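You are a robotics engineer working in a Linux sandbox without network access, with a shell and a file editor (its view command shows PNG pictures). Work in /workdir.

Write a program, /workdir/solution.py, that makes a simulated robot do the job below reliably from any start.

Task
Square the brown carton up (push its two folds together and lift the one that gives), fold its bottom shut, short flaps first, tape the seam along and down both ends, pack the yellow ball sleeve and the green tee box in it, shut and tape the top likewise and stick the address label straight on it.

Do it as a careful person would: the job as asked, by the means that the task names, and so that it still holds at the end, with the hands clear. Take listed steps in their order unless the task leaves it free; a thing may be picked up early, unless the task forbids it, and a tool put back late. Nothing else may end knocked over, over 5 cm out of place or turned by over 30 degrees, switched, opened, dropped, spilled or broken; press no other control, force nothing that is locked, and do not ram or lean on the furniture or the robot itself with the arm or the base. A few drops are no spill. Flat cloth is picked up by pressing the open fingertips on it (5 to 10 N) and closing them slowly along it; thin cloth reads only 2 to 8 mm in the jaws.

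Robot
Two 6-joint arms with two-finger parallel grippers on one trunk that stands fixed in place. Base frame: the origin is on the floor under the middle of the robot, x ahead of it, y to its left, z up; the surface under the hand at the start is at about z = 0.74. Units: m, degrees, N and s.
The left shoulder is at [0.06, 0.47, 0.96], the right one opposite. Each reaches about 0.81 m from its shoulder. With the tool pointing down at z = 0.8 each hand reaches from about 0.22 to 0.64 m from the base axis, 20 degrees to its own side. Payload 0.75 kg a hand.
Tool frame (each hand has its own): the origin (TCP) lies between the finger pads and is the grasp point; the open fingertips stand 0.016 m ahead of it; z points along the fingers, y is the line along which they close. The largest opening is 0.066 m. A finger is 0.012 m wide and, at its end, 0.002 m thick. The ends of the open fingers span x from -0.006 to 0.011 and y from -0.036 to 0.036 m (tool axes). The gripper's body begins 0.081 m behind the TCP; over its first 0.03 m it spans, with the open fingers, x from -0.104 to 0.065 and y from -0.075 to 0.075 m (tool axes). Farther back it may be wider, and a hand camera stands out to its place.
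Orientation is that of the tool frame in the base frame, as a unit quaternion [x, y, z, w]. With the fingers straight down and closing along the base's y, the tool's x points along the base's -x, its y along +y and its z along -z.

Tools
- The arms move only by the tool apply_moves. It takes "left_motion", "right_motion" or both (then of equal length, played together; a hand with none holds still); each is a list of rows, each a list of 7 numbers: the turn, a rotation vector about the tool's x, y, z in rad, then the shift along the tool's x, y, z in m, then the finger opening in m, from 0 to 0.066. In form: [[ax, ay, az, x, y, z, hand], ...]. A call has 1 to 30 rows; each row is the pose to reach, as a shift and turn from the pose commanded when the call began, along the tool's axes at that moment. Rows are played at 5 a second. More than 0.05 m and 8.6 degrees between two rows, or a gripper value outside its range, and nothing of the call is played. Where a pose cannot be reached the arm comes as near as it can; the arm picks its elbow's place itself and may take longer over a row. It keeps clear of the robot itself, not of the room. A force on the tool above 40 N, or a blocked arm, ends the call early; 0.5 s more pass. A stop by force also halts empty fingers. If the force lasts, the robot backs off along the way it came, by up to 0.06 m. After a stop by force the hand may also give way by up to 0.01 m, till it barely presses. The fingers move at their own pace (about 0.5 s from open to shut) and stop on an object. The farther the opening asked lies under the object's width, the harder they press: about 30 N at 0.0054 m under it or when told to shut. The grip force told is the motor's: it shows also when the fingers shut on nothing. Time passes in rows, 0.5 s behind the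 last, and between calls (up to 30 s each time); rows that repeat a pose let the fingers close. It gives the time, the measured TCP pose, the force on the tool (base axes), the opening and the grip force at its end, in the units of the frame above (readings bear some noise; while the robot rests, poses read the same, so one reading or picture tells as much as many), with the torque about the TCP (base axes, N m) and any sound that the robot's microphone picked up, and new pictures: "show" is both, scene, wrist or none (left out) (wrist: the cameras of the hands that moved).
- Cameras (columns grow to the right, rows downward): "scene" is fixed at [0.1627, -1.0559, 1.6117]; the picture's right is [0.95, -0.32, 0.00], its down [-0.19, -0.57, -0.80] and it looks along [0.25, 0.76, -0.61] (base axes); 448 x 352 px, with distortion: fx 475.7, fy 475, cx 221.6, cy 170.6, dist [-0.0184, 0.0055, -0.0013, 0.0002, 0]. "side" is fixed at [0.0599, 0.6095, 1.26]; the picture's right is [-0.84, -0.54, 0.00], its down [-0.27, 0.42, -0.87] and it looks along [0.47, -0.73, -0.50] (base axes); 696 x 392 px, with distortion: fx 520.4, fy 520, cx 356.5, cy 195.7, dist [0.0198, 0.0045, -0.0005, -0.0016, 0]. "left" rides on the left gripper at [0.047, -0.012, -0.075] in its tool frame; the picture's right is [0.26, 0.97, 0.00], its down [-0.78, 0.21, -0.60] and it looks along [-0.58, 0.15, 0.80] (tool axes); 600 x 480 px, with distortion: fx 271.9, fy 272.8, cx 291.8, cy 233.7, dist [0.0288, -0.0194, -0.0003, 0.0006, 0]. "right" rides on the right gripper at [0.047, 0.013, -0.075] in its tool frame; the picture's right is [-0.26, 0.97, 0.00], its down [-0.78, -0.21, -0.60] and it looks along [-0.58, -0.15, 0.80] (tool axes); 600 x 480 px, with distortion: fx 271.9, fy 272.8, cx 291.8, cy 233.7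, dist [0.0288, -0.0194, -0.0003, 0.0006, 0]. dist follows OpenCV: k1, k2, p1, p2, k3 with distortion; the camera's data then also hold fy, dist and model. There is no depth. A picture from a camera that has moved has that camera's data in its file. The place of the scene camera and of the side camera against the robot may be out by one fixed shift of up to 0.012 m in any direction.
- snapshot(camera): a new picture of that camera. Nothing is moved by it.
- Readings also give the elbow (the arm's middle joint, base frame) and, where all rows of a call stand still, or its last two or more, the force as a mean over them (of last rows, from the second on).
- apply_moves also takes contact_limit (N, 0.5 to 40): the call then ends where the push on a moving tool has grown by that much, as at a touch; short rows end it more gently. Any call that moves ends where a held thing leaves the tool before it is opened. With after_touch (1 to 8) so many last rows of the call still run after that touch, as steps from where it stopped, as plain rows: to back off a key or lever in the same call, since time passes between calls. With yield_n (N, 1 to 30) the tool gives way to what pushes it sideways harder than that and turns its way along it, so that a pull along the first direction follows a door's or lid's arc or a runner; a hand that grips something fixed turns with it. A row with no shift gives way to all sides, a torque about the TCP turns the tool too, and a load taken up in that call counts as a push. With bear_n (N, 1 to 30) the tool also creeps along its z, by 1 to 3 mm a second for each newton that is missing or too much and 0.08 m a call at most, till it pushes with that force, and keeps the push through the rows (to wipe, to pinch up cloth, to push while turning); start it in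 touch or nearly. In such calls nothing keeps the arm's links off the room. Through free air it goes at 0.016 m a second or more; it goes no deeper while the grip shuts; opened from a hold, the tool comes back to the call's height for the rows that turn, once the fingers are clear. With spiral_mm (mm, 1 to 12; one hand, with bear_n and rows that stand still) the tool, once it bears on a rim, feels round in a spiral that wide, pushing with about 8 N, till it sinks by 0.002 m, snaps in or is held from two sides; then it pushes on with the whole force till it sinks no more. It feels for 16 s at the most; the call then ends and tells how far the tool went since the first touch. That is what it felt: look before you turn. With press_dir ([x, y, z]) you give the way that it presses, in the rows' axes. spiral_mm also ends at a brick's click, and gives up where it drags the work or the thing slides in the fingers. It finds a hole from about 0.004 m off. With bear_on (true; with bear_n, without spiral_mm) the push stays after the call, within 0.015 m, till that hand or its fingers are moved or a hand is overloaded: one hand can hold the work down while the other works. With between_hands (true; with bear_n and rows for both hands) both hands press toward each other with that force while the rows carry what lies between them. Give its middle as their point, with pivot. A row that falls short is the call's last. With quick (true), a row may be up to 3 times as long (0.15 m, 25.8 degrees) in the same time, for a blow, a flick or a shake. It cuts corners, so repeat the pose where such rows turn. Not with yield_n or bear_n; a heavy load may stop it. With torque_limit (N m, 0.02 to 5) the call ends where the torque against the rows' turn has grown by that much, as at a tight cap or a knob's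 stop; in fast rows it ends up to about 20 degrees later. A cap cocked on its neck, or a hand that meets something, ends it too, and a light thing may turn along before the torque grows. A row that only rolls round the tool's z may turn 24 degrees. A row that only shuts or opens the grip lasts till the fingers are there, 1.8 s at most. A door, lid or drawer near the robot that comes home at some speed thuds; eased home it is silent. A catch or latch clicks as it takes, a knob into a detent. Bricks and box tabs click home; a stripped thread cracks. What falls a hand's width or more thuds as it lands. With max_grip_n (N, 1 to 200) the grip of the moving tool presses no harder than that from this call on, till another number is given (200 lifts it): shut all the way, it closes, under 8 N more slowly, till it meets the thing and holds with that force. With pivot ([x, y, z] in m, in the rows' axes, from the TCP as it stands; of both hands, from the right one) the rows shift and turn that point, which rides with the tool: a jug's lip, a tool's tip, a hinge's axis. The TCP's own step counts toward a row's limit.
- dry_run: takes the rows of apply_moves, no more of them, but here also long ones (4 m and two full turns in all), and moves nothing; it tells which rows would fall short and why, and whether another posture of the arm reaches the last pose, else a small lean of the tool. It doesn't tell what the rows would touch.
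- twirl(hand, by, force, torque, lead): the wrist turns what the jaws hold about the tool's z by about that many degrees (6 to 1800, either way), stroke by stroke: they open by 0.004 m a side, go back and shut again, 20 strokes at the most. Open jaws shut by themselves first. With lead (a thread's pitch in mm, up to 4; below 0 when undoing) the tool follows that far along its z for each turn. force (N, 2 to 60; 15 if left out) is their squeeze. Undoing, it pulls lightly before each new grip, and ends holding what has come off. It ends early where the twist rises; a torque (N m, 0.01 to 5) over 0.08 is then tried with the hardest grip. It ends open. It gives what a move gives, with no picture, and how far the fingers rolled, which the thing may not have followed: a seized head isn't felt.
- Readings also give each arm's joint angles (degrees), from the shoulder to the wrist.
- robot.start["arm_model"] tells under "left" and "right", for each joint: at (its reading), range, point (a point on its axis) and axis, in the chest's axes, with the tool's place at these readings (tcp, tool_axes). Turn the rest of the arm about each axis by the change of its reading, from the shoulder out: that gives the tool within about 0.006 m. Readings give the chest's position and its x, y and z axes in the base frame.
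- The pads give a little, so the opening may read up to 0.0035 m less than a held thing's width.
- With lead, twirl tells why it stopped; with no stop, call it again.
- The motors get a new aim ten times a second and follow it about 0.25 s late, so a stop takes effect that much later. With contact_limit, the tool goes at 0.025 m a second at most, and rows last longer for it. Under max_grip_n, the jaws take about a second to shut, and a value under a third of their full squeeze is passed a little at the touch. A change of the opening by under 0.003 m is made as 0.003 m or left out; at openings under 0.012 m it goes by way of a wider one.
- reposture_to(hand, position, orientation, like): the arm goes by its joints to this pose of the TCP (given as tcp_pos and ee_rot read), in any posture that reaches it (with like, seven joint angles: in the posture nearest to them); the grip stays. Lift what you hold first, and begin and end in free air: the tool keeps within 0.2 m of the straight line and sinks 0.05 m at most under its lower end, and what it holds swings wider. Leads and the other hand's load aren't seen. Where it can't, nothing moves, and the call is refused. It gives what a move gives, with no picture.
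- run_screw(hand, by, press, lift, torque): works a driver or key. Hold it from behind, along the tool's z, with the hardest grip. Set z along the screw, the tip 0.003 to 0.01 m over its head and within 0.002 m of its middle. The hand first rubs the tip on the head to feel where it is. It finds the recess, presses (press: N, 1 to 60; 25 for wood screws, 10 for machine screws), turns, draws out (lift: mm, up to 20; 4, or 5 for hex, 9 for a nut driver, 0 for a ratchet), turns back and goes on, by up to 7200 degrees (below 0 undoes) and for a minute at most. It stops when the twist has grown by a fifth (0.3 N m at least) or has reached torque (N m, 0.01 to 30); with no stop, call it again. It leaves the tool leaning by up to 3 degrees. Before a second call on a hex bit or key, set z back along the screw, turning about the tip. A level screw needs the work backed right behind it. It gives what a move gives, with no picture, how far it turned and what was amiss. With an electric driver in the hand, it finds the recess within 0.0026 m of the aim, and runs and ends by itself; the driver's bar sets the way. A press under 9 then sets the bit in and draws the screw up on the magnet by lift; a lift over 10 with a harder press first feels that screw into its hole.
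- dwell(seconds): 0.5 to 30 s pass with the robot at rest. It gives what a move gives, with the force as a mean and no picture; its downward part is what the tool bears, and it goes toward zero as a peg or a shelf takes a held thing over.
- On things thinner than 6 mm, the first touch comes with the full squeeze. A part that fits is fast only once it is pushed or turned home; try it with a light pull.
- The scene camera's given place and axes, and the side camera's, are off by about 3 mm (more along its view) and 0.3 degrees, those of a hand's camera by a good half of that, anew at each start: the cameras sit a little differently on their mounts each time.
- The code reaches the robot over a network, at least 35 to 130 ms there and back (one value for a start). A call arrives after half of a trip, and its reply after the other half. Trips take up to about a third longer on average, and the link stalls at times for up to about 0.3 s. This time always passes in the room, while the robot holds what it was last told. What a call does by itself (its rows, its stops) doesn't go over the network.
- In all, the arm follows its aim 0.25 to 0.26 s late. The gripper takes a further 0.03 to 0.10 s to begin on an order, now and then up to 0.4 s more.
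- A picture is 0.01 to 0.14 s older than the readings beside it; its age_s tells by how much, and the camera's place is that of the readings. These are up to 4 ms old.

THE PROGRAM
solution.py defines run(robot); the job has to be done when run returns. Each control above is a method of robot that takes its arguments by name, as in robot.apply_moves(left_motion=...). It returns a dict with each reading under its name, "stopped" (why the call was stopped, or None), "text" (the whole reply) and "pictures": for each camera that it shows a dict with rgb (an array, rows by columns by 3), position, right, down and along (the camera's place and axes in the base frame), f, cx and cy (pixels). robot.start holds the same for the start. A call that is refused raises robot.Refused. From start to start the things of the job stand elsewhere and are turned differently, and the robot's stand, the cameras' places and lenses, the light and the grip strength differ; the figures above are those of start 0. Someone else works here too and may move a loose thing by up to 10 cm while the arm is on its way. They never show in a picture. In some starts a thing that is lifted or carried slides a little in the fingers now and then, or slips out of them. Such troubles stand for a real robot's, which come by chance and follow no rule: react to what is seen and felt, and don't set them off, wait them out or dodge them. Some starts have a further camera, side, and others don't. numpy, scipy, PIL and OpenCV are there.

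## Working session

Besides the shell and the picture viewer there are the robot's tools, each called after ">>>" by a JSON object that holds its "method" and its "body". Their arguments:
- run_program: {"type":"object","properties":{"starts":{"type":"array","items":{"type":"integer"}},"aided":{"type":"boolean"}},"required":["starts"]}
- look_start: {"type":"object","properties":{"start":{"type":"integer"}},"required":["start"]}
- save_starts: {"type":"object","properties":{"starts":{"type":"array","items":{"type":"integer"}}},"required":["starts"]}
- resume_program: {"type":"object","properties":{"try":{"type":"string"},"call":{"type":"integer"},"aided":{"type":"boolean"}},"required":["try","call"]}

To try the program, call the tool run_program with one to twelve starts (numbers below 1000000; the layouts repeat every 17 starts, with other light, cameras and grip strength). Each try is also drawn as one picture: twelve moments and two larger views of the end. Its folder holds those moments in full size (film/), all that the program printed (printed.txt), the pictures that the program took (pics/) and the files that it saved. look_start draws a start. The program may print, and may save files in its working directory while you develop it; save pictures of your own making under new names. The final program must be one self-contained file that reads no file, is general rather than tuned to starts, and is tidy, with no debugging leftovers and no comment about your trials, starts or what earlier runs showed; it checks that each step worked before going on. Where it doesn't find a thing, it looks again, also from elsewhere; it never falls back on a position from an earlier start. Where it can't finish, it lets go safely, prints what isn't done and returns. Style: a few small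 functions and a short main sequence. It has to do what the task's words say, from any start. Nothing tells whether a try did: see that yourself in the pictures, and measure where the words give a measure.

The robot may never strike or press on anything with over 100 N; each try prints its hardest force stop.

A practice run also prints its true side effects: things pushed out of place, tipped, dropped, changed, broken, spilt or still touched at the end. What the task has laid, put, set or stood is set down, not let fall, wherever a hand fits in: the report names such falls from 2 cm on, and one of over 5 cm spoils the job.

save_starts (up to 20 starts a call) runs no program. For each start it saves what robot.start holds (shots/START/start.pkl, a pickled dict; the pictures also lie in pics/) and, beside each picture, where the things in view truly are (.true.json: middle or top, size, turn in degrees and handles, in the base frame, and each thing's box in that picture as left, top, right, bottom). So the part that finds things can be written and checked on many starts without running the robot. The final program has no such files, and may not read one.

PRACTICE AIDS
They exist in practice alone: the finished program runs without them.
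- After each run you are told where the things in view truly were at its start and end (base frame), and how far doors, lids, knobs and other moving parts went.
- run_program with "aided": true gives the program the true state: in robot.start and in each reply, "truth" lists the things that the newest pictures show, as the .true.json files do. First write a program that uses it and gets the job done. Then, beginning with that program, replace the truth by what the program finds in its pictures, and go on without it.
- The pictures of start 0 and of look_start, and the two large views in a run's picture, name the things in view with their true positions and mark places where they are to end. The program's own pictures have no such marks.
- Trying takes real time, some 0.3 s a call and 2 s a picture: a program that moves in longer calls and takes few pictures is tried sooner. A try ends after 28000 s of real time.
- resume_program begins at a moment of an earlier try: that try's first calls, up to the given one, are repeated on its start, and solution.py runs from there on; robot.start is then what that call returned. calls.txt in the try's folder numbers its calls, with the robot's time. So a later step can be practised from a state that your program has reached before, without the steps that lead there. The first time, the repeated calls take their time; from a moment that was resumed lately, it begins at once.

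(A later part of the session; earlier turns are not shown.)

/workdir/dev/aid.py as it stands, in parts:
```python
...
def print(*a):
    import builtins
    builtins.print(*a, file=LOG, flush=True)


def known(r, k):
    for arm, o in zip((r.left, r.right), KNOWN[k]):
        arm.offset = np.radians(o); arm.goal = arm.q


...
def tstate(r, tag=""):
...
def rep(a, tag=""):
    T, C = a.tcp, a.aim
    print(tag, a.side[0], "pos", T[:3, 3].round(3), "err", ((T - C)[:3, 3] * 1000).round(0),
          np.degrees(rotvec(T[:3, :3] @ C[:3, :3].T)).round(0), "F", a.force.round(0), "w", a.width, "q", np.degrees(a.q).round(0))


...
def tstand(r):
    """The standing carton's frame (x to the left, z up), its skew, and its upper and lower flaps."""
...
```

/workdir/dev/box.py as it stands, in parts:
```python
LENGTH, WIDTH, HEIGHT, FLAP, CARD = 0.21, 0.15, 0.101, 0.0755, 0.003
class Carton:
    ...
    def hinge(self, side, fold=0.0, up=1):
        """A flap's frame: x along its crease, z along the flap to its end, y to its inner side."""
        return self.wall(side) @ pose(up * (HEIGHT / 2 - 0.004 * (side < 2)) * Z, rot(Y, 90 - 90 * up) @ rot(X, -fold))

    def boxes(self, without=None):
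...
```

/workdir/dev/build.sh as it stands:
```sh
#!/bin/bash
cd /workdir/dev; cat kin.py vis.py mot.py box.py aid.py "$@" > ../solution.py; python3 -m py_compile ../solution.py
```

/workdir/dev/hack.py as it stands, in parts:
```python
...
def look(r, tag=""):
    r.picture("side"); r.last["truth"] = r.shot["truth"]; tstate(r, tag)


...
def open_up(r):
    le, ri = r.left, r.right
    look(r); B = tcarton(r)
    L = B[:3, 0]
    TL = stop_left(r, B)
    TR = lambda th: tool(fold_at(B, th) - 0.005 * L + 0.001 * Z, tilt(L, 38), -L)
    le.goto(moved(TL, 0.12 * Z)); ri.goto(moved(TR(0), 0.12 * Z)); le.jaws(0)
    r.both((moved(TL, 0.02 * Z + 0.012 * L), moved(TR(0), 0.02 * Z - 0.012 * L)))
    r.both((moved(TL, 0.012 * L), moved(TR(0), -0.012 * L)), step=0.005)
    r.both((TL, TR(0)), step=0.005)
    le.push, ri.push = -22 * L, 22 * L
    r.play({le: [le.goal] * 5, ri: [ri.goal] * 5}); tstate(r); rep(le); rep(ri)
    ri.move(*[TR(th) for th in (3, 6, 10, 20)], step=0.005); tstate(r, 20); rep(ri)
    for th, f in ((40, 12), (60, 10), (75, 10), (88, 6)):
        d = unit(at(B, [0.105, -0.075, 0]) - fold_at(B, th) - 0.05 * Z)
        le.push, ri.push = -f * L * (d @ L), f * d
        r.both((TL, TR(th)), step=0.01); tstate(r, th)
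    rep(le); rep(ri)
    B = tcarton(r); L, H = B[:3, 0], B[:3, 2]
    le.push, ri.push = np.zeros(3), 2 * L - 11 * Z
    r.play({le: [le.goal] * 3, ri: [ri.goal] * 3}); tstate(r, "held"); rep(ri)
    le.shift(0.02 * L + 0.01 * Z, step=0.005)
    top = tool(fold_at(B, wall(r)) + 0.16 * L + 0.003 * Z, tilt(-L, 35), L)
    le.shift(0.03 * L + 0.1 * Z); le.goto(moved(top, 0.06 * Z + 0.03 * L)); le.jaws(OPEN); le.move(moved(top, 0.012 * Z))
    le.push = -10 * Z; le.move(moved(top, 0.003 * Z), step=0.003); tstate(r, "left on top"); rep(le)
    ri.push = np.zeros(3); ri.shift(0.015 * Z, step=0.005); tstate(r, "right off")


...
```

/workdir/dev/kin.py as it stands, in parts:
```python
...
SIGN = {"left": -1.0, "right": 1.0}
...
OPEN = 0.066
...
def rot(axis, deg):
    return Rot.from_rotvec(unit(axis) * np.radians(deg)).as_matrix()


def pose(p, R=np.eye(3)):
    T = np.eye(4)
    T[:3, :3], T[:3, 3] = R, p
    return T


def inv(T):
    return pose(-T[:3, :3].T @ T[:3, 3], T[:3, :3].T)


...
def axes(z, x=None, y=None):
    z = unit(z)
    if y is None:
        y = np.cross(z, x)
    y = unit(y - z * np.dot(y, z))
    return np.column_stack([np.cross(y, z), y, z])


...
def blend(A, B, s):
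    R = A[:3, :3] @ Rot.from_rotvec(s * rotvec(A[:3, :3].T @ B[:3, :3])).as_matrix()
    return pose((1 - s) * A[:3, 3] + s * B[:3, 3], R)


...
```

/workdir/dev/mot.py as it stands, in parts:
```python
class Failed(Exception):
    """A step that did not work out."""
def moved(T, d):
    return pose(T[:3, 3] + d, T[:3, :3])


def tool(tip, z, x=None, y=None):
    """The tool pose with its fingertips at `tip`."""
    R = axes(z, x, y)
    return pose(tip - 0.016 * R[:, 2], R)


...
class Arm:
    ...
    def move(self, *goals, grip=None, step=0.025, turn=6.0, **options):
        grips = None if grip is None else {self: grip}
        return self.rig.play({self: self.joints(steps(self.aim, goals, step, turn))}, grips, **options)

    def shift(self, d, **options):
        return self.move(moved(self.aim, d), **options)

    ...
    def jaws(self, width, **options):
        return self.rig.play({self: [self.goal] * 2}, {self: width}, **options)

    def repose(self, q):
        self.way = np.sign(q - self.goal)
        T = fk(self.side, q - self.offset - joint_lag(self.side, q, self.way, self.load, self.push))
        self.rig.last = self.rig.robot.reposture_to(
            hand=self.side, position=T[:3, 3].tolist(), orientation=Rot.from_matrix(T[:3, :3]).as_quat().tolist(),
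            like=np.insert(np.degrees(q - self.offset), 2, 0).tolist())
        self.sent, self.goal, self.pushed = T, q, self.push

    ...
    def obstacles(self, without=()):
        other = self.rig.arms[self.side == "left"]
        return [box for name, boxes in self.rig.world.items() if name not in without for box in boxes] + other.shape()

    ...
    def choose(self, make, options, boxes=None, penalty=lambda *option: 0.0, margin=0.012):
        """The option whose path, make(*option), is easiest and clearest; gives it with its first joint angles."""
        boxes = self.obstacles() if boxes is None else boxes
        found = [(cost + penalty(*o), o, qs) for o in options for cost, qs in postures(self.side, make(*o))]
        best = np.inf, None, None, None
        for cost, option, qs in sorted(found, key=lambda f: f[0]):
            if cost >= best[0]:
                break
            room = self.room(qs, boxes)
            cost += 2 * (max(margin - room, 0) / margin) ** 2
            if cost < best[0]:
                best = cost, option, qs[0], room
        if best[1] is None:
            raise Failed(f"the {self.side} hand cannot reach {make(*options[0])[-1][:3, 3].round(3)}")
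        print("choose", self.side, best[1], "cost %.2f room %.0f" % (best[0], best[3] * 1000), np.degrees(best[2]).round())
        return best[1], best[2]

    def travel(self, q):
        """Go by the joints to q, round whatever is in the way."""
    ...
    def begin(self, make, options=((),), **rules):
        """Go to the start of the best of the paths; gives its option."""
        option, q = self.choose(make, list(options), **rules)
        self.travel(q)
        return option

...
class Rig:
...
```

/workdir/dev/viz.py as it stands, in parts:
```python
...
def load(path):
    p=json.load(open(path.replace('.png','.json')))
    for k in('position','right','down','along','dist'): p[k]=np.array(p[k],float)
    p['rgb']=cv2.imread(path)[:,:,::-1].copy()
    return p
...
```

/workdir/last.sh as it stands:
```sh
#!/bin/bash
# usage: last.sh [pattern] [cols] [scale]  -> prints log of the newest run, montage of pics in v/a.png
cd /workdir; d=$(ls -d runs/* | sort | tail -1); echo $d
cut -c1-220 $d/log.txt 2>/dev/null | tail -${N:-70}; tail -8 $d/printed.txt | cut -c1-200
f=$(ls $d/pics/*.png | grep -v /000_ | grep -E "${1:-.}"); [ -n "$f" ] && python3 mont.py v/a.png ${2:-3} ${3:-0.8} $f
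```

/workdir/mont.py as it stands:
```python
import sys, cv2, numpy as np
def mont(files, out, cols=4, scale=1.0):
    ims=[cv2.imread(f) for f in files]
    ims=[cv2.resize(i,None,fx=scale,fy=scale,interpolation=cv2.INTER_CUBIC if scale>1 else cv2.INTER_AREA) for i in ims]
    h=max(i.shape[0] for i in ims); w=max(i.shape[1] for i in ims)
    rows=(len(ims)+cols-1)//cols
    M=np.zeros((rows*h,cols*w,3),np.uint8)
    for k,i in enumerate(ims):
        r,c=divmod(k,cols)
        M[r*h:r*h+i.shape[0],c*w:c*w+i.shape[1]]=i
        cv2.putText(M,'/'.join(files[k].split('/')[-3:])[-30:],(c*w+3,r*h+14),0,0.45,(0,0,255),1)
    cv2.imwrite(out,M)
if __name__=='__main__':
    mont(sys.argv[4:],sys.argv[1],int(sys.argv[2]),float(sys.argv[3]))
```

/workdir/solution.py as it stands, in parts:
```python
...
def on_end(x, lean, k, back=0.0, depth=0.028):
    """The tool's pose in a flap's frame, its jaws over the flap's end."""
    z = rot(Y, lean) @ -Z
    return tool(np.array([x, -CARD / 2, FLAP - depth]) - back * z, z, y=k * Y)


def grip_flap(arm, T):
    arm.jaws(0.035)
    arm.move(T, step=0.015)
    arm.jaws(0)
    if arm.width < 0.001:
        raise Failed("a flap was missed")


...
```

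View /workdir/v/a.png

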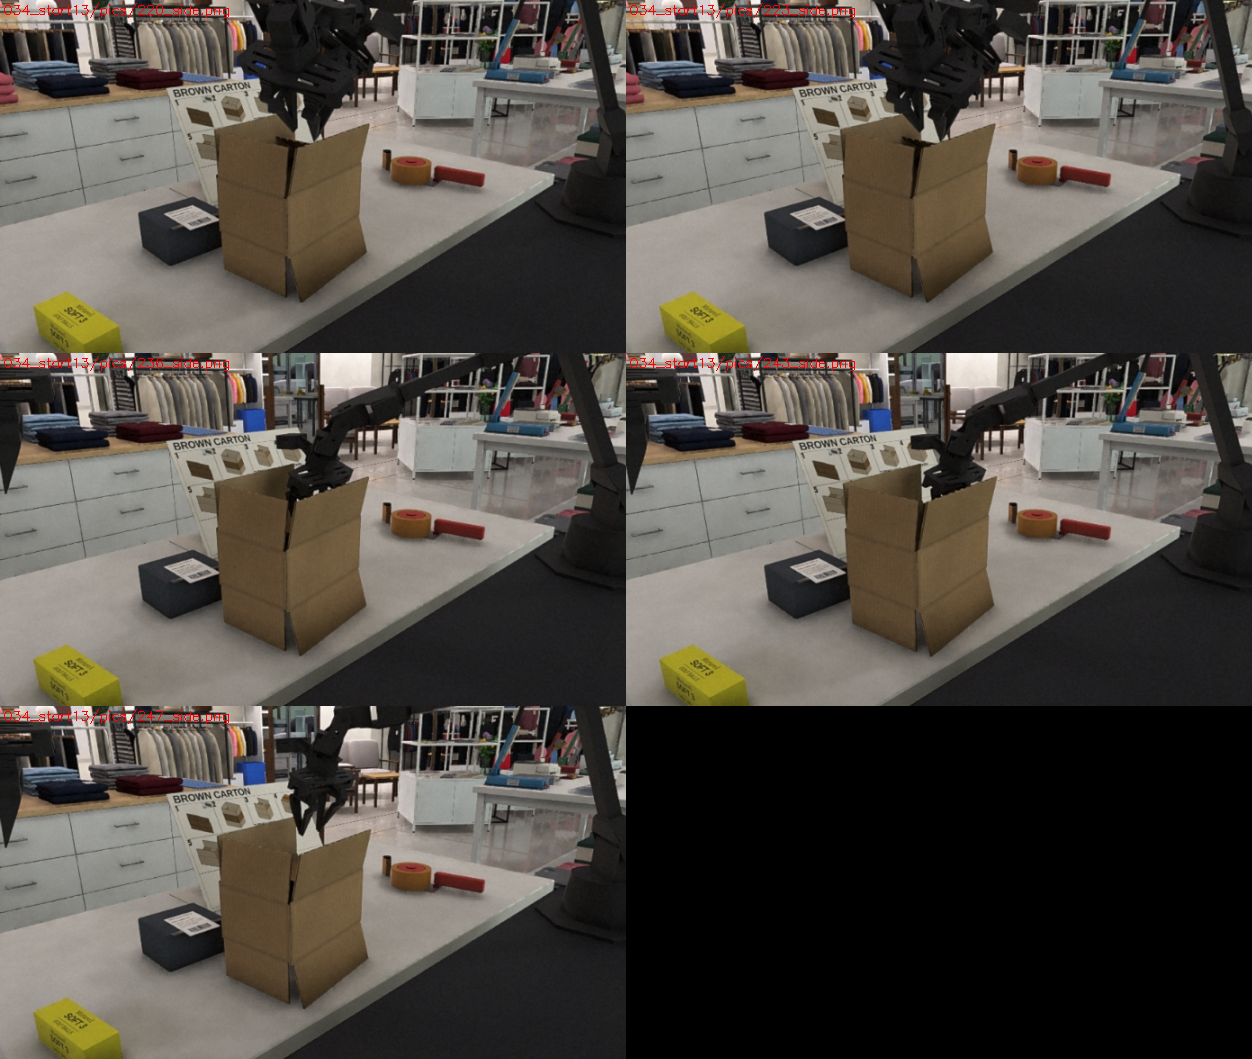

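```bash
cd /workdir
python3 - <<'E'
import json,glob
for s in range(17):
    d={}
    for f in glob.glob(f'shots/{s}/pics/*.true.json')+glob.glob(f'shots/{s}/*.true.json'):
        j=json.load(open(f))
        for t in (j if isinstance(j,list) else j.get('things',j.get('truth',[]))):
            d[t['name']]=t
    g=lambda n:("%.2f %5.2f %4d"%(*d[n]['centre'][:2],d[n]['yaw'])) if n in d else '      -        '
    if s==0: print(list(d))
    print("%2d"%s,'side' if glob.glob(f'shots/{s}/pics/*side*') else '    ','|',' | '.join(g(n) for n in ['brown carton','yellow ball sleeve','green tee box','label feeder','address label','red tape gun']))
E
ls dev; cat dev/vis.py | head -120
```

```text
['brown carton', 'yellow ball sleeve', 'brown carton inside', 'green tee box', 'address label', 'brown carton left bottom flap', 'brown carton front bottom flap', 'brown carton left wall', 'brown carton back bottom flap', 'brown carton back wall', 'brown carton right bottom flap', 'brown carton left top flap', 'brown carton right wall', 'brown carton front top flap', 'brown carton back top flap', 'brown carton right top flap']
 0 side | 0.46 -0.16  -77 | 0.39  0.18  102 | 0.39  0.06    9 |       -         | 0.53  0.10 -116 |       -        
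 1 side | 0.40 -0.22  -58 | 0.41  0.01  156 | 0.40  0.15  121 | 0.59  0.03  -75 | 0.56  0.02  -75 | 0.43 -0.58   14
 2 side | 0.46 -0.10 -105 | 0.34  0.11  105 | 0.46  0.10   88 | 0.56  0.27  -89 | 0.52  0.26  -89 |       -        
 3 side | 0.51 -0.20  -71 | 0.39  0.05  103 | 0.51  0.06   39 |       -         | 0.61  0.08  -98 |       -        
 4 side | 0.46 -0.16 -123 | 0.33  0.10  106 | 0.47  0.11   16 |       -         | 0.59  0.10  -63 |       -        
 5 side | 0.48 -0.17  -90 | 0.28  0.14 -111 | 0.38  0.07   93 | 0.52  0.02  -87 | 0.49  0.02  -87 |       -        
 6 side | 0.48 -0.21 -112 | 0.31  0.04  -45 | 0.46  0.03   68 |       -         | 0.56 -0.00  -99 |       -        
 7 side | 0.46 -0.10 -114 | 0.32  0.14   96 | 0.43  0.18   52 |       -         | 0.57  0.15 -108 |       -        
 8 side | 0.40 -0.17  -71 | 0.34  0.07  125 | 0.49  0.14 -112 | 0.66  0.04 -103 | 0.62  0.05 -103 |       -        
 9 side | 0.43 -0.16  -44 | 0.39  0.07   43 | 0.45  0.20 -152 | 0.57  0.05 -113 | 0.54  0.07 -113 |       -        
10 side | 0.44 -0.15  -81 | 0.37  0.13   90 | 0.48  0.14  175 | 0.62  0.15  -73 | 0.59  0.14  -73 |       -        
11 side | 0.45 -0.09 -107 | 0.32  0.07   82 | 0.42  0.14  -20 | 0.56  0.15 -100 | 0.53  0.15 -100 |       -        
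12 side |       -         | 0.37  0.04 -115 | 0.49  0.07 -166 |       -         | 0.60  0.08  -90 |       -        
13 side | 0.48 -0.23  -90 | 0.49  0.11 -171 | 0.46 -0.01   73 |       -         | 0.60  0.03  -90 |       -        
14 side | 0.50 -0.13 -110 | 0.36  0.24   85 | 0.47  0.05  -20 |       -         | 0.63  0.08  -66 |       -        
15 side | 0.52 -0.24  -68 | 0.48  0.14  -47 | 0.45 -0.01   65 |       -         | 0.63  0.06  -93 | 0.56 -0.63    0
16 side | 0.38 -0.34  -61 | 0.39  0.08 -120 | 0.51 -0.14   81 |       -         | 0.60 -0.10  -81 |       -        
aid.py
box.py
build.sh
c13.pkl
dbg.py
e1.py
e2.py
e3.py
e4.py
e5.py
fold.py
hack.py
kin.py
mock.py
mot.py
old_back.py
old_hold.py
standup.py
t0.py
t1.py
t2.py
t3.py
t4.py
t5.py
t6.py
vis.py
viz.py


class View:
    """A picture with its camera; `pivot` is the point that a hand camera's pose error turns about."""

    def __init__(self, pic, tcp=None, width=OPEN):
        self.rgb = np.asarray(pic["rgb"])
        self.T = pose(pic["position"], axes(pic["along"], x=pic["right"]))
        self.f = np.array([pic["f"], pic.get("fy", pic["f"])])
        self.c = np.array([pic["cx"], pic["cy"]])
        self.dist = np.array(pic.get("dist", np.zeros(5)), float)
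        self.tcp = tcp
        self.free = np.ones(self.rgb.shape[:2], np.uint8)
        if tcp is not None:
            for sign in (1, -1):
                uv = self.project(at(tcp, finger_hull(sign, width)))
                cv2.fillConvexPoly(self.free, cv2.convexHull(uv.astype(np.int32)), 0)
            self.free = cv2.erode(self.free, np.ones((13, 13), np.uint8))
        im = cv2.GaussianBlur(self.rgb.astype(np.float32), (0, 0), 0.9) + 6
        self.log = np.log(im)
        self.warm = self.log[..., 0] - self.log[..., 2]
        self.light = np.log(im.mean(-1))

    def camera(self, err=None):
        if err is None:
            return self.T
        p = (self.T if self.tcp is None else self.tcp)[:3, 3]
        R = Rot.from_rotvec(err[:3]).as_matrix()
        return pose(p - R @ p + err[3:], R) @ self.T

    def project(self, P, T=None):
        d = at(inv(self.T if T is None else T), P)
        z = np.maximum(d[..., 2], 0.004)
        x, y = d[..., 0] / z, d[..., 1] / z
        r2 = np.minimum(x * x + y * y, 2.2)
        k1, k2, p1, p2, _ = self.dist
        g = 1 + k1 * r2 + k2 * r2 * r2
        u, v = x * g + 2 * p1 * x * y + p2 * (r2 + 2 * x * x), y * g + p1 * (r2 + 2 * y * y) + 2 * p2 * x * y
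        return np.stack([u, v], -1) * self.f + self.c

    def rays(self, uv, T=None):
        K = np.array([[self.f[0], 0, self.c[0]], [0, self.f[1], self.c[1]], [0, 0, 1]])
        n = cv2.undistortPoints(np.asarray(uv, float).reshape(-1, 1, 2), K, self.dist)[:, 0]
        return np.column_stack([n, np.ones(len(n))]) @ (self.T if T is None else T)[:3, :3].T

    def on_plane(self, uv, z):
        d = self.rays(uv)
        return self.T[:3, 3] + d * ((z - self.T[2, 3]) / np.minimum(d[:, 2], -1e-3))[:, None]


def finger_hull(sign, width):
    section = [(0.016, -0.006, 0.009, 0.003), (-0.05, -0.028, 0.028, 0.026), (-0.07, -0.028, 0.028, 0.026)]
    return np.array([[x, sign * (width / 2 + y), z] for z, x0, x1, t in section for x in (x0, x1) for y in (0, t)])


def sample(image, uv, border=0):
    uv = np.asarray(uv, np.float32)
    flat = uv.reshape(-1, uv.shape[-2] if uv.ndim > 2 else 1, 2)
    out = cv2.remap(image, flat[..., 0], flat[..., 1], cv2.INTER_LINEAR, borderValue=border)
    return out.reshape(uv.shape[:-1] + image.shape[2:])


def first_hit(boxes, origin, dirs):
    """How far along each ray the nearest of the boxes (pose, half sizes) lies; inf where there is none."""
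    best = np.full(len(dirs), np.inf)
    for T, half in boxes:
        o, d = at(inv(T), origin), dirs @ T[:3, :3]
        d = np.where(np.abs(d) < 1e-9, 1e-9, d)
        a, b = (-np.asarray(half) - o) / d, (np.asarray(half) - o) / d
        near, far = np.minimum(a, b).max(1), np.maximum(a, b).min(1)
        best = np.where((near < far) & (near > 0), np.minimum(best, near), best)
    return best


def edge_points(boxes, spacing):
    owner, local, along = [], [], []
    for i, (_, half) in enumerate(boxes):
        for k in range(3):
            n = int(2 * half[k] / spacing)
            for a, b in ((1, 1), (1, -1), (-1, 1), (-1, -1)) if n > 1 else ():
                p = np.zeros((n, 3))
                p[:, k], p[:, (k + 1) % 3], p[:, (k + 2) % 3] = (2 * np.arange(n) + 1) / n - 1, a, b
                local.append(p)
                along.append(np.tile(np.eye(3)[k], (n, 1)))
                owner += [i] * n
    return np.array(owner), np.vstack(local), np.vstack(along)


def place(boxes, owner, local):
    Ts, halves = np.array([b[0] for b in boxes])[owner], np.array([b[1] for b in boxes])[owner]
    return np.einsum("nij,nj->ni", Ts[:, :3, :3], local * halves) + Ts[:, :3, 3]


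def outline(view, cam, boxes, spacing, hide=()):
    """Sample points on the outline of the boxes in a picture, with their outward normals."""
    owner, local, along = edge_points(boxes, spacing)
    P = place(boxes, owner, local)
    uv = view.project(P, cam)
    t = view.project(place(boxes, owner, local + 0.01 * along), cam) - uv
    n = np.column_stack([t[:, 1], -t[:, 0]]) / (np.linalg.norm(t, axis=1)[:, None] + 1e-9)
    ok = (sample(view.free, uv) > 0) & (at(inv(cam), P)[:, 2] > 0.02)
    if not ok.any():
        return owner[ok], local[ok], uv[ok], n[ok]
    owner, local, uv, n, P = owner[ok], local[ok], uv[ok], n[ok], P[ok]
    plus, minus = (np.isfinite(first_hit(boxes, cam[:3, 3], view.rays(uv + k * n, cam))) for k in (0.4, -0.4))
    n = np.where(plus[:, None], -n, n)
    ok = (plus != minus) & ~np.isfinite(first_hit(boxes, cam[:3, 3], view.rays(uv + 4 * n, cam)))
    ok &= first_hit(hide, cam[:3, 3], P - cam[:3, 3]) > 1
    return owner[ok], local[ok], uv[ok], n[ok]


def seek_edges(view, image, uv, n, reach, least):
    """Along each normal, where the image falls most clearly; gives the offsets and which of them count."""
    steps = np.arange(-reach - 2, reach + 2.1)
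    line = uv[:, None] + steps[None, :, None] * n[:, None]
    side = np.column_stack([n[:, 1], -n[:, 0]])[:, None]
    v = sum(sample(image, line + k * side) for k in (-1.5, 0, 1.5)) / 3
    seen = sample(view.free, line) > 0
    g = (v[:, :-2] - v[:, 2:]) * (seen[:, :-2] & seen[:, 2:])
    k = 1 + np.argmax((np.minimum(g, 3 * least) + 0.3 * g)[:, 1:-1] * np.exp(-0.5 * (steps[2:-2] / reach) ** 2), 1)
```

```bash
cd /workdir && sed -n 120,200p dev/vis.py; python3 mont.py v/a.png 5 0.62 $(for s in $(seq 0 16); do ls shots/$s/pics/*scene.png; done); ls v | head -50
```

```text
    k = 1 + np.argmax((np.minimum(g, 3 * least) + 0.3 * g)[:, 1:-1] * np.exp(-0.5 * (steps[2:-2] / reach) ** 2), 1)
    rows = np.arange(len(k))
    for _ in range(2):
        k = np.clip(k + (g[rows, k + 1] > g[rows, k]) - (g[rows, k - 1] > g[rows, k]) * 1, 1, g.shape[1] - 2)
    a, b, c = g[rows, k - 1], g[rows, k], g[rows, k + 1]
    return steps[k + 1] + np.clip(0.5 * (c - a) / np.maximum(2 * b - a - c, 1e-6), -0.5, 0.5), b > least


def fit(model, x0, spread, views, feature, errs=None, reaches=(24, 16, 10, 6, 4, 3, 3), spacing=0.006, least=0.04, hide=()):
    """Fit model(x), a list of boxes, to its outline in the views; each view's own pose error is fitted along."""
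    m = len(x0)
    errs = errs or [np.r_[[0.05] * 3, [0.004] * 3] if v.tcp is not None else np.r_[[0.004] * 3, [0.006] * 3] for v in views]
    start, spread = np.r_[x0, np.zeros(6 * len(views))], np.r_[spread, np.concatenate(errs)]
    x = start.copy()
    for reach in reaches:
        found, total = [], 0
        for i, v in enumerate(views):
            owner, local, uv, n = outline(v, v.camera(x[m + 6 * i:m + 6 * i + 6]), model(x[:m]), spacing, hide)
            total += len(uv)
            if len(uv):
                d, ok = seek_edges(v, feature(v), uv, n, reach, least)
                found.append((i, owner[ok], local[ok], (uv + d[:, None] * n)[ok], n[ok]))

        def misses(x):
            boxes = model(x[:m])
            return np.concatenate([np.zeros(0)] + [
                ((views[i].project(place(boxes, o, l), views[i].camera(x[m + 6 * i:m + 6 * i + 6])) - uv) * n).sum(1)
                for i, o, l, uv, n in found if len(o)])

        for _ in range(3):
            e = misses(x)
            J = np.column_stack([(misses(x + 1e-2 * spread * u) - e) / 1e-2 for u in np.eye(len(x))])
            w = 0.25 / (1 + (e / max(0.8, reach / 4)) ** 2) ** 2
            H = J.T @ (w[:, None] * J) + np.eye(len(x))
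            x = x - spread * np.linalg.solve(H, J.T @ (w * e) + (x - start) / spread)
    good = int((np.abs(misses(x)) < 1.5).sum())
    return x[:m], x[m:].reshape(-1, 6), good, total
a.png
b.png
c.png
```

View /workdir/v/a.png

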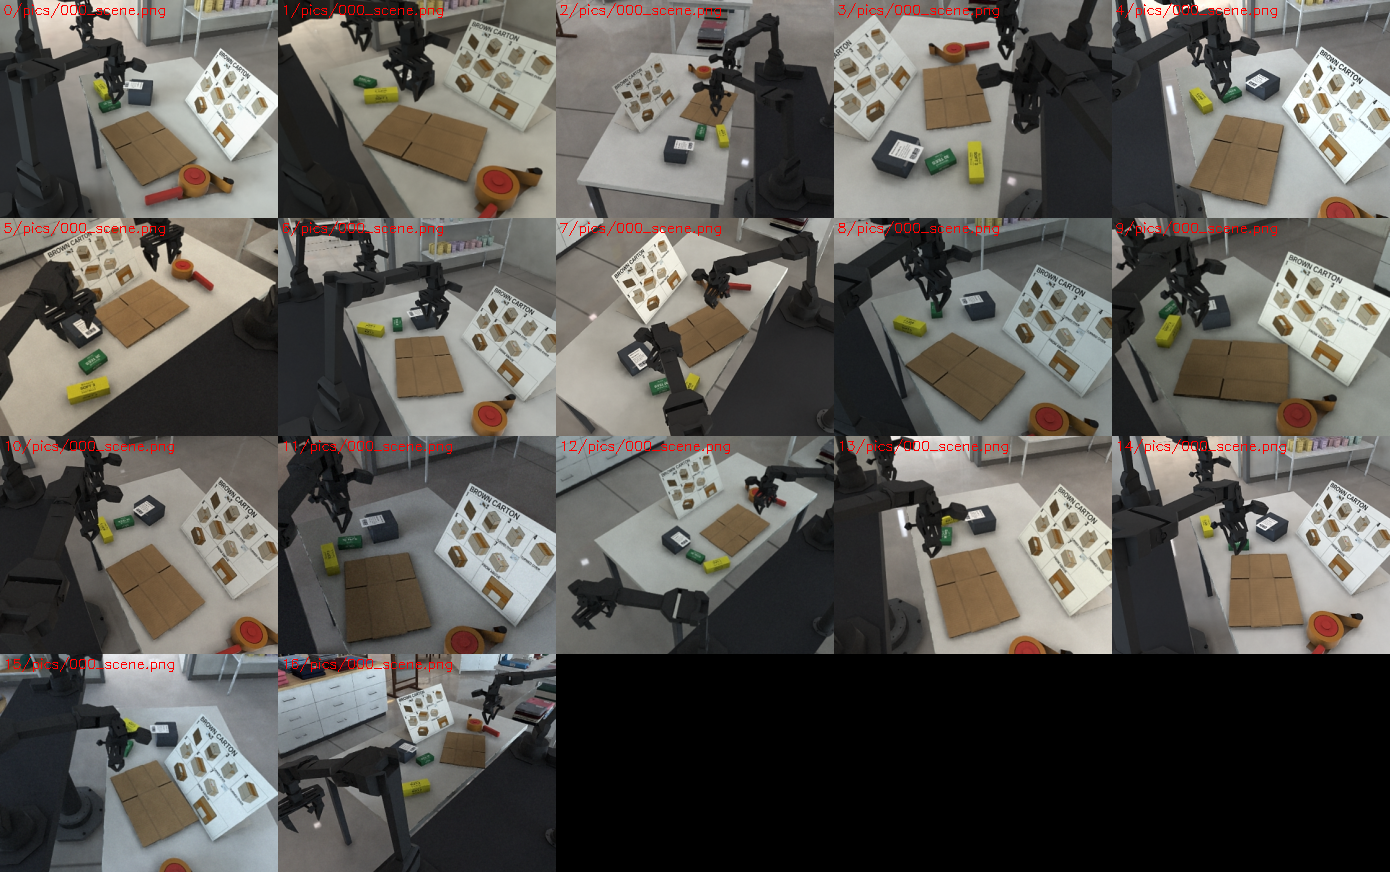

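```bash
cd /workdir/dev && cp fold.py old_fold.py && cat > fold.py <<'E'


HOME = np.radians([15, -5, 90, 0, 85, 0])


def around(arm, box, side=None):
    return arm.obstacles(["carton"]) + box.boxes(side)


def on_top_edge(x, lean, k, back=0.0, depth=0.028):
    """The tool's pose in a flap's frame, its jaws over the flap's end."""
    z = rot(Y, lean) @ -Z
    return tool(np.array([x, -CARD / 2, FLAP - depth]) - back * z, z, y=k * Y)


def on_side_edge(end, lean, k, back=0.0, radius=0.055, depth=0.028):
    """The tool's pose in a long flap's frame, its jaws over the flap's side edge."""
    z = rot(Y, end * lean) @ -Z
    return tool(np.array([end * (LENGTH / 2 - depth), -CARD / 2, radius]) - back * z, z, y=k * Y)


def grip_flap(arm, T):
    arm.jaws(0.035)
    arm.move(T, step=0.015)
    arm.jaws(0)
    if arm.width < 0.001:
        raise Failed("a flap was missed")


def let_go(arm, back=0.06, width=0.035):
    arm.jaws(width)
    arm.move(arm.aim @ pose(-back * Z), step=0.015)


def hold(r, arm, box, goal):
    """Take the near long flap and slide the carton to the goal."""
    x = 0.07 * SIGN[arm.side]
    G = lambda *o: inv(box.T) @ box.hinge(2, box.upper[2]) @ on_top_edge(x, *o)
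    o = arm.begin(lambda *o: [box.T @ G(*o, 0.06), box.T @ G(*o), goal @ G(*o)], product(SIGN[arm.side] * np.array([15, 30, 45]), (1, -1)),
                  penalty=lambda lean, k: ((abs(lean) - 35) / 60) ** 2)
    grip_flap(arm, box.T @ G(*o))
    arm.move(moved(goal @ G(*o), 0.002 * Z), step=0.01)
    arm.move(goal @ G(*o))
    box.T = goal
    r.world["carton"] = box.boxes()


def fold_short(r, box, side, depth=0.025, radius=0.058):
    """Push a short flap over, then pinch it toward its wall so that it stays down."""
    arm, near = r.arms[side], 1 - 2 * side

    def hand(x, sway, k, first, y, z, s=1.0):
        return box.hinge(side) @ tool(np.array([near * (s * x + (1 - s) * first), y, z]), rot(Y, near * sway) @ -Z, x=k * X)

    def make(*o):
        arc = [hand(*o, radius * np.sin(a) - 0.036 - 0.005 * np.cos(a), radius * np.cos(a) + 0.003, np.clip(a - 0.7, 0, 1))
               for a in np.radians(np.arange(0, 91, 15))]
        return [hand(*o, -0.06, 0.11, 0), hand(*o, -0.06, radius, 0), *arc, hand(*o, 0.02, -depth), hand(*o, 0.006, -depth)]

    o = arm.begin(make, product((-0.03, -0.015, 0), (0, 10, 20), (1, -1), (0.05,)), boxes=around(arm, box, side), margin=0.012)
    path = make(*o)
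    arm.jaws(OPEN)
    arm.move(path[1])
    for T in path[2:-1]:
        arm.move(T, step=0.006); tstate(r, "push")
    arm.move(*[blend(path[-2], path[-1], s) for s in (0.25, 0.5, 0.75, 1, 1, 1)], grip=[0.055, 0.045, 0.035, 0.025, 0.022, 0.022]); tstate(r, "pinch")
    arm.move(*[blend(path[-1], path[-2], s) for s in (0.5, 1, 1)], grip=[0.04, 0.055, 0.055])
    arm.shift(0.14 * Z)
    box.upper[side] = 90
    r.world["carton"] = box.boxes()
    look(r, "short done")


def fold_long(r, box, bend=65):
    """The right hand bends the far flap over; the left pushes the near one and then holds both down."""
    le, ri = r.arms
    bent = lambda o, folds: [moved(box.hinge(3, a), 0.001 * Z) @ on_side_edge(-1, *o) for a in folds]
    first = box.upper[3]
    o = ri.begin(lambda *o: [box.hinge(3, first) @ on_side_edge(-1, *o, 0.06), *bent(o, np.linspace(first, bend, 4))],
                 product((45, 60, 75, 90), (1, -1)), boxes=around(ri, box, 3))
    grip_flap(ri, box.hinge(3, first) @ on_side_edge(-1, *o)); tstate(r, "gripped")
    ri.move(*bent(o, np.linspace(first, bend, 14))); look(r, "bent"); rep(ri)
    box.upper[3] = bend
    r.world["carton"] = box.boxes()

    hand = lambda x, lean, k, y, z: box.hinge(2) @ tool(np.array([x, y, z]), rot(Y, -lean) @ -Z, y=k * Y)
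    arc = lambda o, folds: [hand(*o, 0.033 + (0.06 - 0.0115 * a) * np.sin(a) - 0.003 * np.cos(a), (0.06 - 0.0115 * a) * np.cos(a) + 0.003)
                            for a in np.radians(folds)]
    make = lambda *o: [hand(*o, 0.01, 0.12), hand(*o, 0.01, 0.06), *arc(o, [0, 30, 60, 90])]
    p = le.begin(make, product((0.01, 0.03), (20, 30, 45), (1, -1)), boxes=around(le, box, 2), penalty=lambda x, lean, k: -5 * x + 1 - lean / 100)
    le.jaws(OPEN)
    le.move(make(*p)[1])
    for a in range(0, 66, 16):
        le.move(*arc(p, [a - 8, a]), step=0.006); tstate(r, "push %d" % a)
    look(r)
    let_go(ri, width=0.012); tstate(r, "right off")
    le.push = -6 * Z
    le.move(*arc(p, [70, 80, 88]), step=0.004); look(r, "pressed"); rep(le)
    box.upper[2:] = 90, 90
    r.world["carton"] = box.boxes()
E
cat > e3.py <<'E'


def run(robot):
    r = Rig(robot); known(r, 13)
    le, ri = r.arms
    ri.repose(ri.goal); le.repose(le.goal)
    box = tstand(r)
    goal = pose([0.44, -0.01, box.T[2, 3]], axes(Z, x=Y))
    ri.travel(HOME)
    hold(r, le, box, goal); fold_short(r, tstand(r), 1); let_go(le); le.travel(HOME)
    box = tstand(r)
    hold(r, ri, box, goal); fold_short(r, tstand(r), 0); let_go(ri); le.travel(HOME)
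    fold_long(r, tstand(r))
E
./build.sh hack.py fold.py e3.py && cat mock.py | head -50; python3 mock.py ../runs/031_start13; grep -E "choose|travel" /tmp/mock/log.txt
```

```text
"""Kinematics-only stand-in: python3 mock.py <start.pkl>; runs ../solution.py to catch errors."""
import sys, pickle, copy, os, numpy as np
from scipy.spatial.transform import Rotation as Rot
src = open('/workdir/solution.py').read()
st = eval(open(sys.argv[1] + '/begin.txt').read()); st['pictures'] = pickle.load(open('/workdir/shots/13/start.pkl', 'rb'))['pictures']
os.makedirs('/tmp/mock', exist_ok=True); os.chdir('/tmp/mock')
G = {}; exec(compile(src, 'solution.py', 'exec'), G)
class R:
    mock = True
    class Refused(Exception): pass
    def __init__(s): s.start = st; s.s = dict(st); s.s['stopped'] = None; s.s['text'] = ''; s.n = 0
    def T(s, h): return G['pose'](s.s[h + '_tcp_pos'], Rot.from_quat(s.s[h + '_ee_rot']).as_matrix())
    def put(s, h, T, near):
        q = G['ik'](h, T, np.radians(np.delete(near, 2)))
        if q is None: print('MOCK: unreachable', h, T[:3, 3]); return
        s.s[h + '_tcp_pos'] = T[:3, 3].tolist(); s.s[h + '_ee_rot'] = Rot.from_matrix(T[:3, :3]).as_quat().tolist(); s.s[h + '_joint angles'] = np.insert(np.degrees(q), 2, 0).tolist()
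    def out(s, dt): s.s['time'] += dt; s.n += 1; return dict(s.s)
    def apply_moves(s, **k):
        for h in ('left', 'right'):
            if h + '_motion' in k:
                T0 = s.T(h); n = len(k[h + '_motion'])
                for w in k[h + '_motion']:
                    s.put(h, T0 @ G['pose'](w[3:6], Rot.from_rotvec(w[:3]).as_matrix()), s.s[h + '_joint angles']); s.s[h + '_width'] = max(w[6], 0.003)
        return s.out(0.5 + n / 5)
    def reposture_to(s, hand, position, orientation, like): s.put(hand, G['pose'](position, Rot.from_quat(orientation).as_matrix()), like); return s.out(2)
    def snapshot(s, camera): return dict(pictures={camera: st['pictures'].get(camera) or next(iter(st['pictures'].values()), None)}, truth=st.get('truth'))
    def dwell(s, seconds): return s.out(seconds)
r = R()
try: G['run'](r); print('MOCK ok', r.n, 'calls', round(r.s['time'] - st['time']), 's')
except Exception:
    import traceback; print(''.join(traceback.format_exc().splitlines(True)[-9:])); print(''.join(open('log.txt').readlines()[-4:]))
  File "solution.py", line 419, in shift
    return self.move(moved(self.aim, d), **options)
           ~~~~~~~~~^^^^^^^^^^^^^^^^^^^^^^^^^^^^^^^
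  File "solution.py", line 416, in move
    return self.rig.play({self: self.joints(steps(self.aim, goals, step, turn))}, grips, **options)
                                ~~~~~~~~~~~^^^^^^^^^^^^^^^^^^^^^^^^^^^^^^^^^^^^
  File "solution.py", line 400, in joints
    raise Failed(f"the {self.side} hand cannot reach {T[:3, 3].round(3)}")
Failed: the left hand cannot reach [ 0.427 -0.018  0.996]

push t=286 walls 79.9 79.9 | bot LRFB    0    0    1    0 | top    1    0    2    0 [0.361, -0.092, 0.866] -89.0 90
push t=287 walls 79.9 79.9 | bot LRFB    0    0    1    0 | top    1    0    2    0 [0.361, -0.092, 0.866] -89.0 90
push t=288 walls 79.9 79.9 | bot LRFB    0    0    1    0 | top    1    0    2    0 [0.361, -0.092, 0.866] -89.0 90
pinch t=290 walls 79.9 79.9 | bot LRFB    0    0    1    0 | top    1    0    2    0 [0.361, -0.092, 0.866] -89.0 90

travel right 0 [0.032 0.065]
choose left (np.float64(-30.0), 1) cost 0.05 room 47 [ 49.  22.  71.  21.  65. -45.]
travel left 1 [0.065 0.023]
choose right (-0.03, 10, -1, 0.05) cost 0.18 room 9 [37. -1. 95. -7. 78. 48.]
travel right 0 [0.065 0.049]
travel left 0 [0.065 0.065]
choose right (np.float64(30.0), -1) cost 0.06 room 17 [ 29.  -1. 102.  29.  67. -70.]
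travel right 7 [0.038 0.023]
choose left (0, 20, 1, 0.05) cost 15.49 room -21 [ 56.  23.  65. -15.  79.  48.]
travel left 0 [0.065 0.016]
```

```bash
cd /workdir/dev && cat >> aid.py <<'E'


def again(r, box):
    return box if type(r.robot).__name__ == "R" else tstand(r)
E
cat > e3.py <<'E'


def run(robot):
    r = Rig(robot); known(r, 13)
    le, ri = r.arms
    ri.repose(ri.goal); le.repose(le.goal)
    box = tstand(r)
    goal = pose([0.44, -0.01, box.T[2, 3]], axes(Z, x=Y))
    ri.travel(HOME)
    hold(r, le, box, goal); box = again(r, box); fold_short(r, box, 1); let_go(le); le.travel(HOME)
    box = again(r, box)
    hold(r, ri, box, goal); box = again(r, box); fold_short(r, box, 0); let_go(ri); le.travel(HOME)
    fold_long(r, again(r, box))
E
sed -i 's/arm.shift(0.14 \* Z)/arm.move(hand(*o, 0.02, 0.09))/' fold.py
sed -i 's/print("choose", self.side, best\[1\]/print("choose", self.side, np.round(best[1], 3)/' mot.py
./build.sh hack.py fold.py e3.py && python3 mock.py ../runs/031_start13; grep -E "choose|travel" /tmp/mock/log.txt
```

```text
MOCK ok 72 calls 105 s
travel right 0 [0.032 0.065]
choose left [-30.   1.] cost 0.05 room 47 [ 49.  22.  71.  21.  65. -45.]
travel left 1 [0.065 0.023]
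choose right [-0.03 10.   -1.    0.05] cost 0.18 room 9 [48. 12. 79. -9. 84. 58.]
travel right 0 [0.065 0.049]
travel left 0 [0.023 0.065]
choose right [30. -1.] cost 0.05 room 47 [ 41.  10.  88.  25.  64. -57.]
travel right 5 [0.028 0.032]
choose left [-0.03 10.    1.    0.05] cost 0.70 room 5 [45. 13. 77. -6. 81. 35.]
travel left 0 [0.065 0.047]
travel left 0 [0.038 0.065]
choose right [90  1] cost 0.07 room 58 [ 12.  38.  91. -83. -81.  50.]
travel right 12 [0.025 0.036]
choose left [ 0.01 45.   -1.  ] cost 0.59 room 16 [ 46.  19.  77.  37.  54. 121.]
travel left 0 [0.065 0.04 ]
```

>>> {"method": "resume_program", "body": {"try": "runs/025_start13", "call": 124, "aided": true}}

```text
start 13: the program ran to its end; ended at 329 s after 83 calls; force stops 0; side effects: mail carton back bottom is still touched; mail carton left bottom is still touched; picture: runs/035_start13/film.png
truly, at the start (base frame, m): brown carton middle [0.48, -0.225, 0.742], turned -90.0 degrees; yellow ball sleeve middle [0.494, 0.112, 0.763], turned -171.0 degrees; brown carton inside top [0.435, -0.225, 0.818], turned -90.0 degrees; green tee box middle [0.455, -0.009, 0.755], turned 73.0 degrees; address label middle [0.601, 0.03, 0.815], turned -90.0 degrees; brown carton back bottom flap middle [0.391, -0.375, 0.751], turned to 0.0 degrees (shut 90.0, open 0.0); brown carton front bottom flap middle [0.391, -0.225, 0.742], turned to 0.0 degrees (shut 90.0, open 0.0); brown carton left bottom flap middle [0.395, -0.195, 0.748], turned to 0.0 degrees (shut 90.0, open 0.0); brown carton right bottom flap middle [0.395, -0.405, 0.744], turned to -0.0 degrees (shut 90.0, open 0.0); brown carton back wall middle [0.48, -0.375, 0.751], turned to 178.0 degrees (shut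 90.0, open 0.0); brown carton left wall middle [0.48, -0.195, 0.748], turned to 2.0 degrees (shut 90.0, open 0.0); brown carton right wall middle [0.48, -0.405, 0.744], turned to 2.0 degrees (shut 90.0, open 0.0); brown carton back top flap middle [0.569, -0.375, 0.751], turned to 0.0 degrees (shut 90.0, open 0.0); brown carton left top flap middle [0.565, -0.195, 0.748], turned to 0.0 degrees (shut 90.0, open 0.0); brown carton front top flap middle [0.569, -0.225, 0.742], turned to 0.0 degrees (shut 90.0, open 0.0); brown carton right top flap middle [0.565, -0.405, 0.744], turned to -0.0 degrees (shut 90.0, open 0.0)
truly, at the end (base frame, m): brown carton middle [0.361, -0.034, 0.863], turned -98.0 degrees; yellow ball sleeve middle [0.479, 0.276, 0.763], turned -172.0 degrees; green tee box middle [0.35, 0.292, 0.755], turned 73.0 degrees; address label middle [0.601, 0.03, 0.815], turned -90.0 degrees; brown carton left bottom flap middle [0.435, 0.028, 0.941], turned to 53.4 degrees (shut 90.0, open 0.0); brown carton back bottom flap middle [0.498, -0.062, 0.971], turned to 0.9 degrees (shut 90.0, open 0.0); brown carton right bottom flap middle [0.414, -0.132, 0.95], turned to 34.2 degrees (shut 90.0, open 0.0); brown carton front bottom flap middle [0.348, -0.032, 0.95], turned to -1.5 degrees (shut 90.0, open 0.0); brown carton back wall middle [0.51, -0.063, 0.883], turned to 93.4 degrees (shut 90.0, open 0.0); brown carton right wall middle [0.421, -0.154, 0.873], turned to 86.6 degrees (shut 90.0, open 0.0); brown carton left wall middle [0.451, 0.057, 0.873], turned to 86.6 degrees (shut 90.0, open 0.0); brown carton front top flap middle [0.38, -0.036, 0.776], turned to 11.2 degrees (shut 90.0, open 0.0); brown carton back top flap middle [0.521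, -0.065, 0.795], turned to 1.1 degrees (shut 90.0, open 0.0); brown carton left top flap middle [0.461, 0.055, 0.788], turned to 1.3 degrees (shut 90.0, open 0.0); brown carton right top flap middle [0.431, -0.157, 0.788], turned to -1.3 degrees (shut 90.0, open 0.0); label feeder middle [0.636, 0.03, 0.777], turned -90.0 degrees
truly, parts that move: brown carton back bottom flap turns from 90 (shut) to 0 (open) degrees: 0 at the start, -32.6 to 3.5 on the way, 0.9 at the end; brown carton front bottom flap turns from 90 (shut) to 0 (open) degrees: 0 at the start, -5.1 to 2.3 on the way, -1.5 at the end; brown carton left bottom flap turns from 90 (shut) to 0 (open) degrees: 0 at the start, -1 to 97.7 on the way, 53.4 at the end; brown carton right bottom flap turns from 90 (shut) to 0 (open) degrees: -0 at the start, -0 to 63.8 on the way, 34.2 at the end; brown carton back wall turns from 90 (shut) to 0 (open) degrees: 178 at the start, 86.9 to 178 on the way, 93.4 at the end; brown carton left wall turns from 90 (shut) to 0 (open) degrees: 2 at the start, 2 to 93.1 on the way, 86.6 at the end; brown carton right wall turns from 90 (shut) to 0 (open) degrees: 2 at the start, 2 to 93.1 on the way, 86.6 at the end; brown carton back top flap turns from 90 (shut) to 0 (open) degrees: 0 at the start, 0 to 13.8 on the way, 1.1 at the end
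```

```bash
cd /workdir && ./last.sh . 4 0.55
```

```text
runs/035_start13
 t=225 walls 79.9 79.9 | bot LRFB    0    0    1    0 | top    1    0    2    0 [0.361, -0.092, 0.866] -89.0 90
travel right 0 [0.032 0.065]
choose left [-30.   1.] cost 0.05 room 47 [ 49.  22.  71.  21.  65. -45.]
travel left 1 [0.065 0.023]
 t=237 walls 80.1 80.1 | bot LRFB   -1    0    0    0 | top    1    0    1    0 [0.357, 0.004, 0.866] -90.0 90
choose right [-0.03 10.   -1.    0.05] cost 0.16 room 9 [48. 11. 80. -8. 83. 58.]
travel right 0 [0.065 0.049]
push t=242 walls 80.1 80.1 | bot LRFB   -1    1    0    0 | top    1    0    1    0 [0.357, 0.004, 0.867] -90.0 90
push t=243 walls 79.2 79.2 | bot LRFB   -1    9    0    0 | top    1    0    1    1 [0.359, 0.005, 0.866] -89.0 90
push t=244 walls 78.7 78.7 | bot LRFB   -1   20    0   -2 | top    1    0    0    2 [0.36, 0.005, 0.866] -89.0 90
push t=246 walls 77.6 77.6 | bot LRFB   -1   32    0   -5 | top    1    0   -1    2 [0.363, 0.007, 0.866] -88.0 90
push t=247 walls 75.2 75.2 | bot LRFB   -1   44   -1  -12 | top    1    0   -3    5 [0.372, 0.01, 0.866] -85.0 90
push t=249 walls 74.3 74.3 | bot LRFB   -1   54   -3  -19 | top    1    0   -4    7 [0.38, 0.013, 0.866] -83.0 90
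push t=250 walls 70.3 70.3 | bot LRFB   -1   62   -4  -32 | top    1   -1   -6   10 [0.389, 0.017, 0.866] -79.0 90
push t=252 walls 71.6 71.6 | bot LRFB   -1   64   -5  -33 | top    1   -2   -8   14 [0.396, 0.021, 0.866] -78.0 91
pinch t=254 walls 74.7 74.7 | bot LRFB   -1   62   -3  -25 | top    1   -2   -1    5 [0.387, 0.016, 0.866] -80.0 90
short done t=256 walls 88.3 88.3 | bot LRFB   -1   34    0  -14 | top    1   -1   -1    0 [0.36, 0.006, 0.867] -88.0 90
travel left 0 [0.021 0.065]
 t=261 walls 88.3 88.3 | bot LRFB   -1   34    0  -14 | top    1   -1   -1    0 [0.36, 0.006, 0.866] -88.0 90
choose right [30. -1.] cost 0.05 room 47 [ 41.  10.  89.  25.  64. -58.]
travel right 2 [0.024 0.032]
 t=271 walls 87.4 87.4 | bot LRFB   -1   34    0  -14 | top    1   -1    0    1 [0.362, -0.006, 0.867] -89.0 90
choose left [-0.03 10.    1.    0.05] cost 0.28 room 8 [47. 13. 77. -7. 82. 45.]
travel left 0 [0.065 0.046]
push t=277 walls 87.4 87.4 | bot LRFB   -1   34    0  -14 | top    1   -1    0    1 [0.361, -0.006, 0.867] -89.0 90
push t=278 walls 87.7 87.7 | bot LRFB    8   34    0  -14 | top    1   -1    0    1 [0.363, -0.007, 0.866] -90.0 90
push t=279 walls 88.0 88.0 | bot LRFB   19   34    0  -14 | top    1   -1    0    1 [0.364, -0.008, 0.866] -90.0 90
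push t=280 walls 89.0 89.0 | bot LRFB   32   34   -1  -14 | top    1   -1   -1    2 [0.366, -0.009, 0.866] -90.0 90
push t=282 walls 92.1 92.1 | bot LRFB   50   34   -1  -14 | top    1   -1   -1    3 [0.372, -0.011, 0.866] -93.0 90
push t=283 walls 93.0 93.0 | bot LRFB   67   34   -1  -14 | top    1   -1   -1    3 [0.374, -0.012, 0.866] -93.0 90
push t=285 walls 93.1 93.1 | bot LRFB   83   34   -1  -14 | top    1   -1   -1    3 [0.374, -0.012, 0.866] -93.0 90
push t=287 walls 92.4 92.4 | bot LRFB   92   34   -1  -14 | top    1   -1   -2    3 [0.376, -0.013, 0.866] -94.0 90
pinch t=288 walls 87.4 87.4 | bot LRFB   92   34    2  -14 | top    1   -1   -3    1 [0.375, -0.012, 0.867] -96.0 90
short done t=291 walls 87.0 87.0 | bot LRFB   53   33    0  -14 | top    1   -1    0    1 [0.365, -0.009, 0.866] -90.0 90
travel left 0 [0.056 0.065]
 t=296 walls 86.4 86.4 | bot LRFB   53   34   -1  -14 | top    1   -1    0    1 [0.374, -0.01, 0.866] -88.0 90
choose right [90  1] cost 0.08 room 58 [ 12.  45.  78. -85. -82.  71.]
travel right 6 [0.019 0.036]
gripped t=308 walls 86.4 86.4 | bot LRFB   53   34   -1  -14 | top    1   -1    0    1 [0.375, -0.01, 0.866] -88.0 90
STOP stopped in row 26 (right hand): the arm was blocked; the commanded pose is now the measured one
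bent t=313 walls 90.5 90.5 | bot LRFB   53   34   -1    4 | top    1   -1   13    1 [0.353, -0.011, 0.864] -91.0 85
 r pos [ 0.49  -0.108  0.98 ] err [ 0. -1. -0.] [0. 0. 0.] F [-0. -1.  4.] w 0.0146 q [ 21.  38.  91. -75. -78.   5.]
choose left [ 0.03 30.    1.  ] cost 0.59 room 15 [ 51.  35.  45.  18.  76. -37.]
travel left 0 [0.065 0.042]
push 0 t=319 walls 90.5 90.5 | bot LRFB   53   34   -2    4 | top    1   -1   12    1 [0.354, -0.011, 0.865] -91.0 85
push 16 t=320 walls 90.5 90.5 | bot LRFB   53   34   -2    4 | top    1   -1   11    1 [0.354, -0.011, 0.865] -91.0 84
push 32 t=322 walls 90.5 90.5 | bot LRFB   53   34   -2    4 | top    1   -1   11    1 [0.354, -0.011, 0.865] -91.0 84
push 48 t=323 walls 90.5 90.5 | bot LRFB   53   34   -2    4 | top    1   -1   10    1 [0.357, -0.01, 0.865] -92.0 84
push 64 t=324 walls 90.5 90.5 | bot LRFB   53   34   -2    4 | top    1   -1    9    1 [0.361, -0.009, 0.865] -94.0 85
 t=324 walls 90.5 90.5 | bot LRFB   53   34   -2    4 | top    1   -1    9    1 [0.362, -0.009, 0.865] -94.0 85
right off t=327 walls 86.5 86.5 | bot LRFB   51   34   -2    1 | top    1   -1    8    1 [0.362, -0.032, 0.865] -97.0 81
pressed t=329 walls 86.6 86.6 | bot LRFB   53   34   -2    1 | top    1   -1   11    1 [0.361, -0.034, 0.863] -98.0 82
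 l pos [ 0.435 -0.047  0.947] err [-17. -18.  11.] [-2. -3. -5.] F [  2. -10.  15.] w 0.0648 q [ 48.  45.  47.  22.  64. -51.]
```

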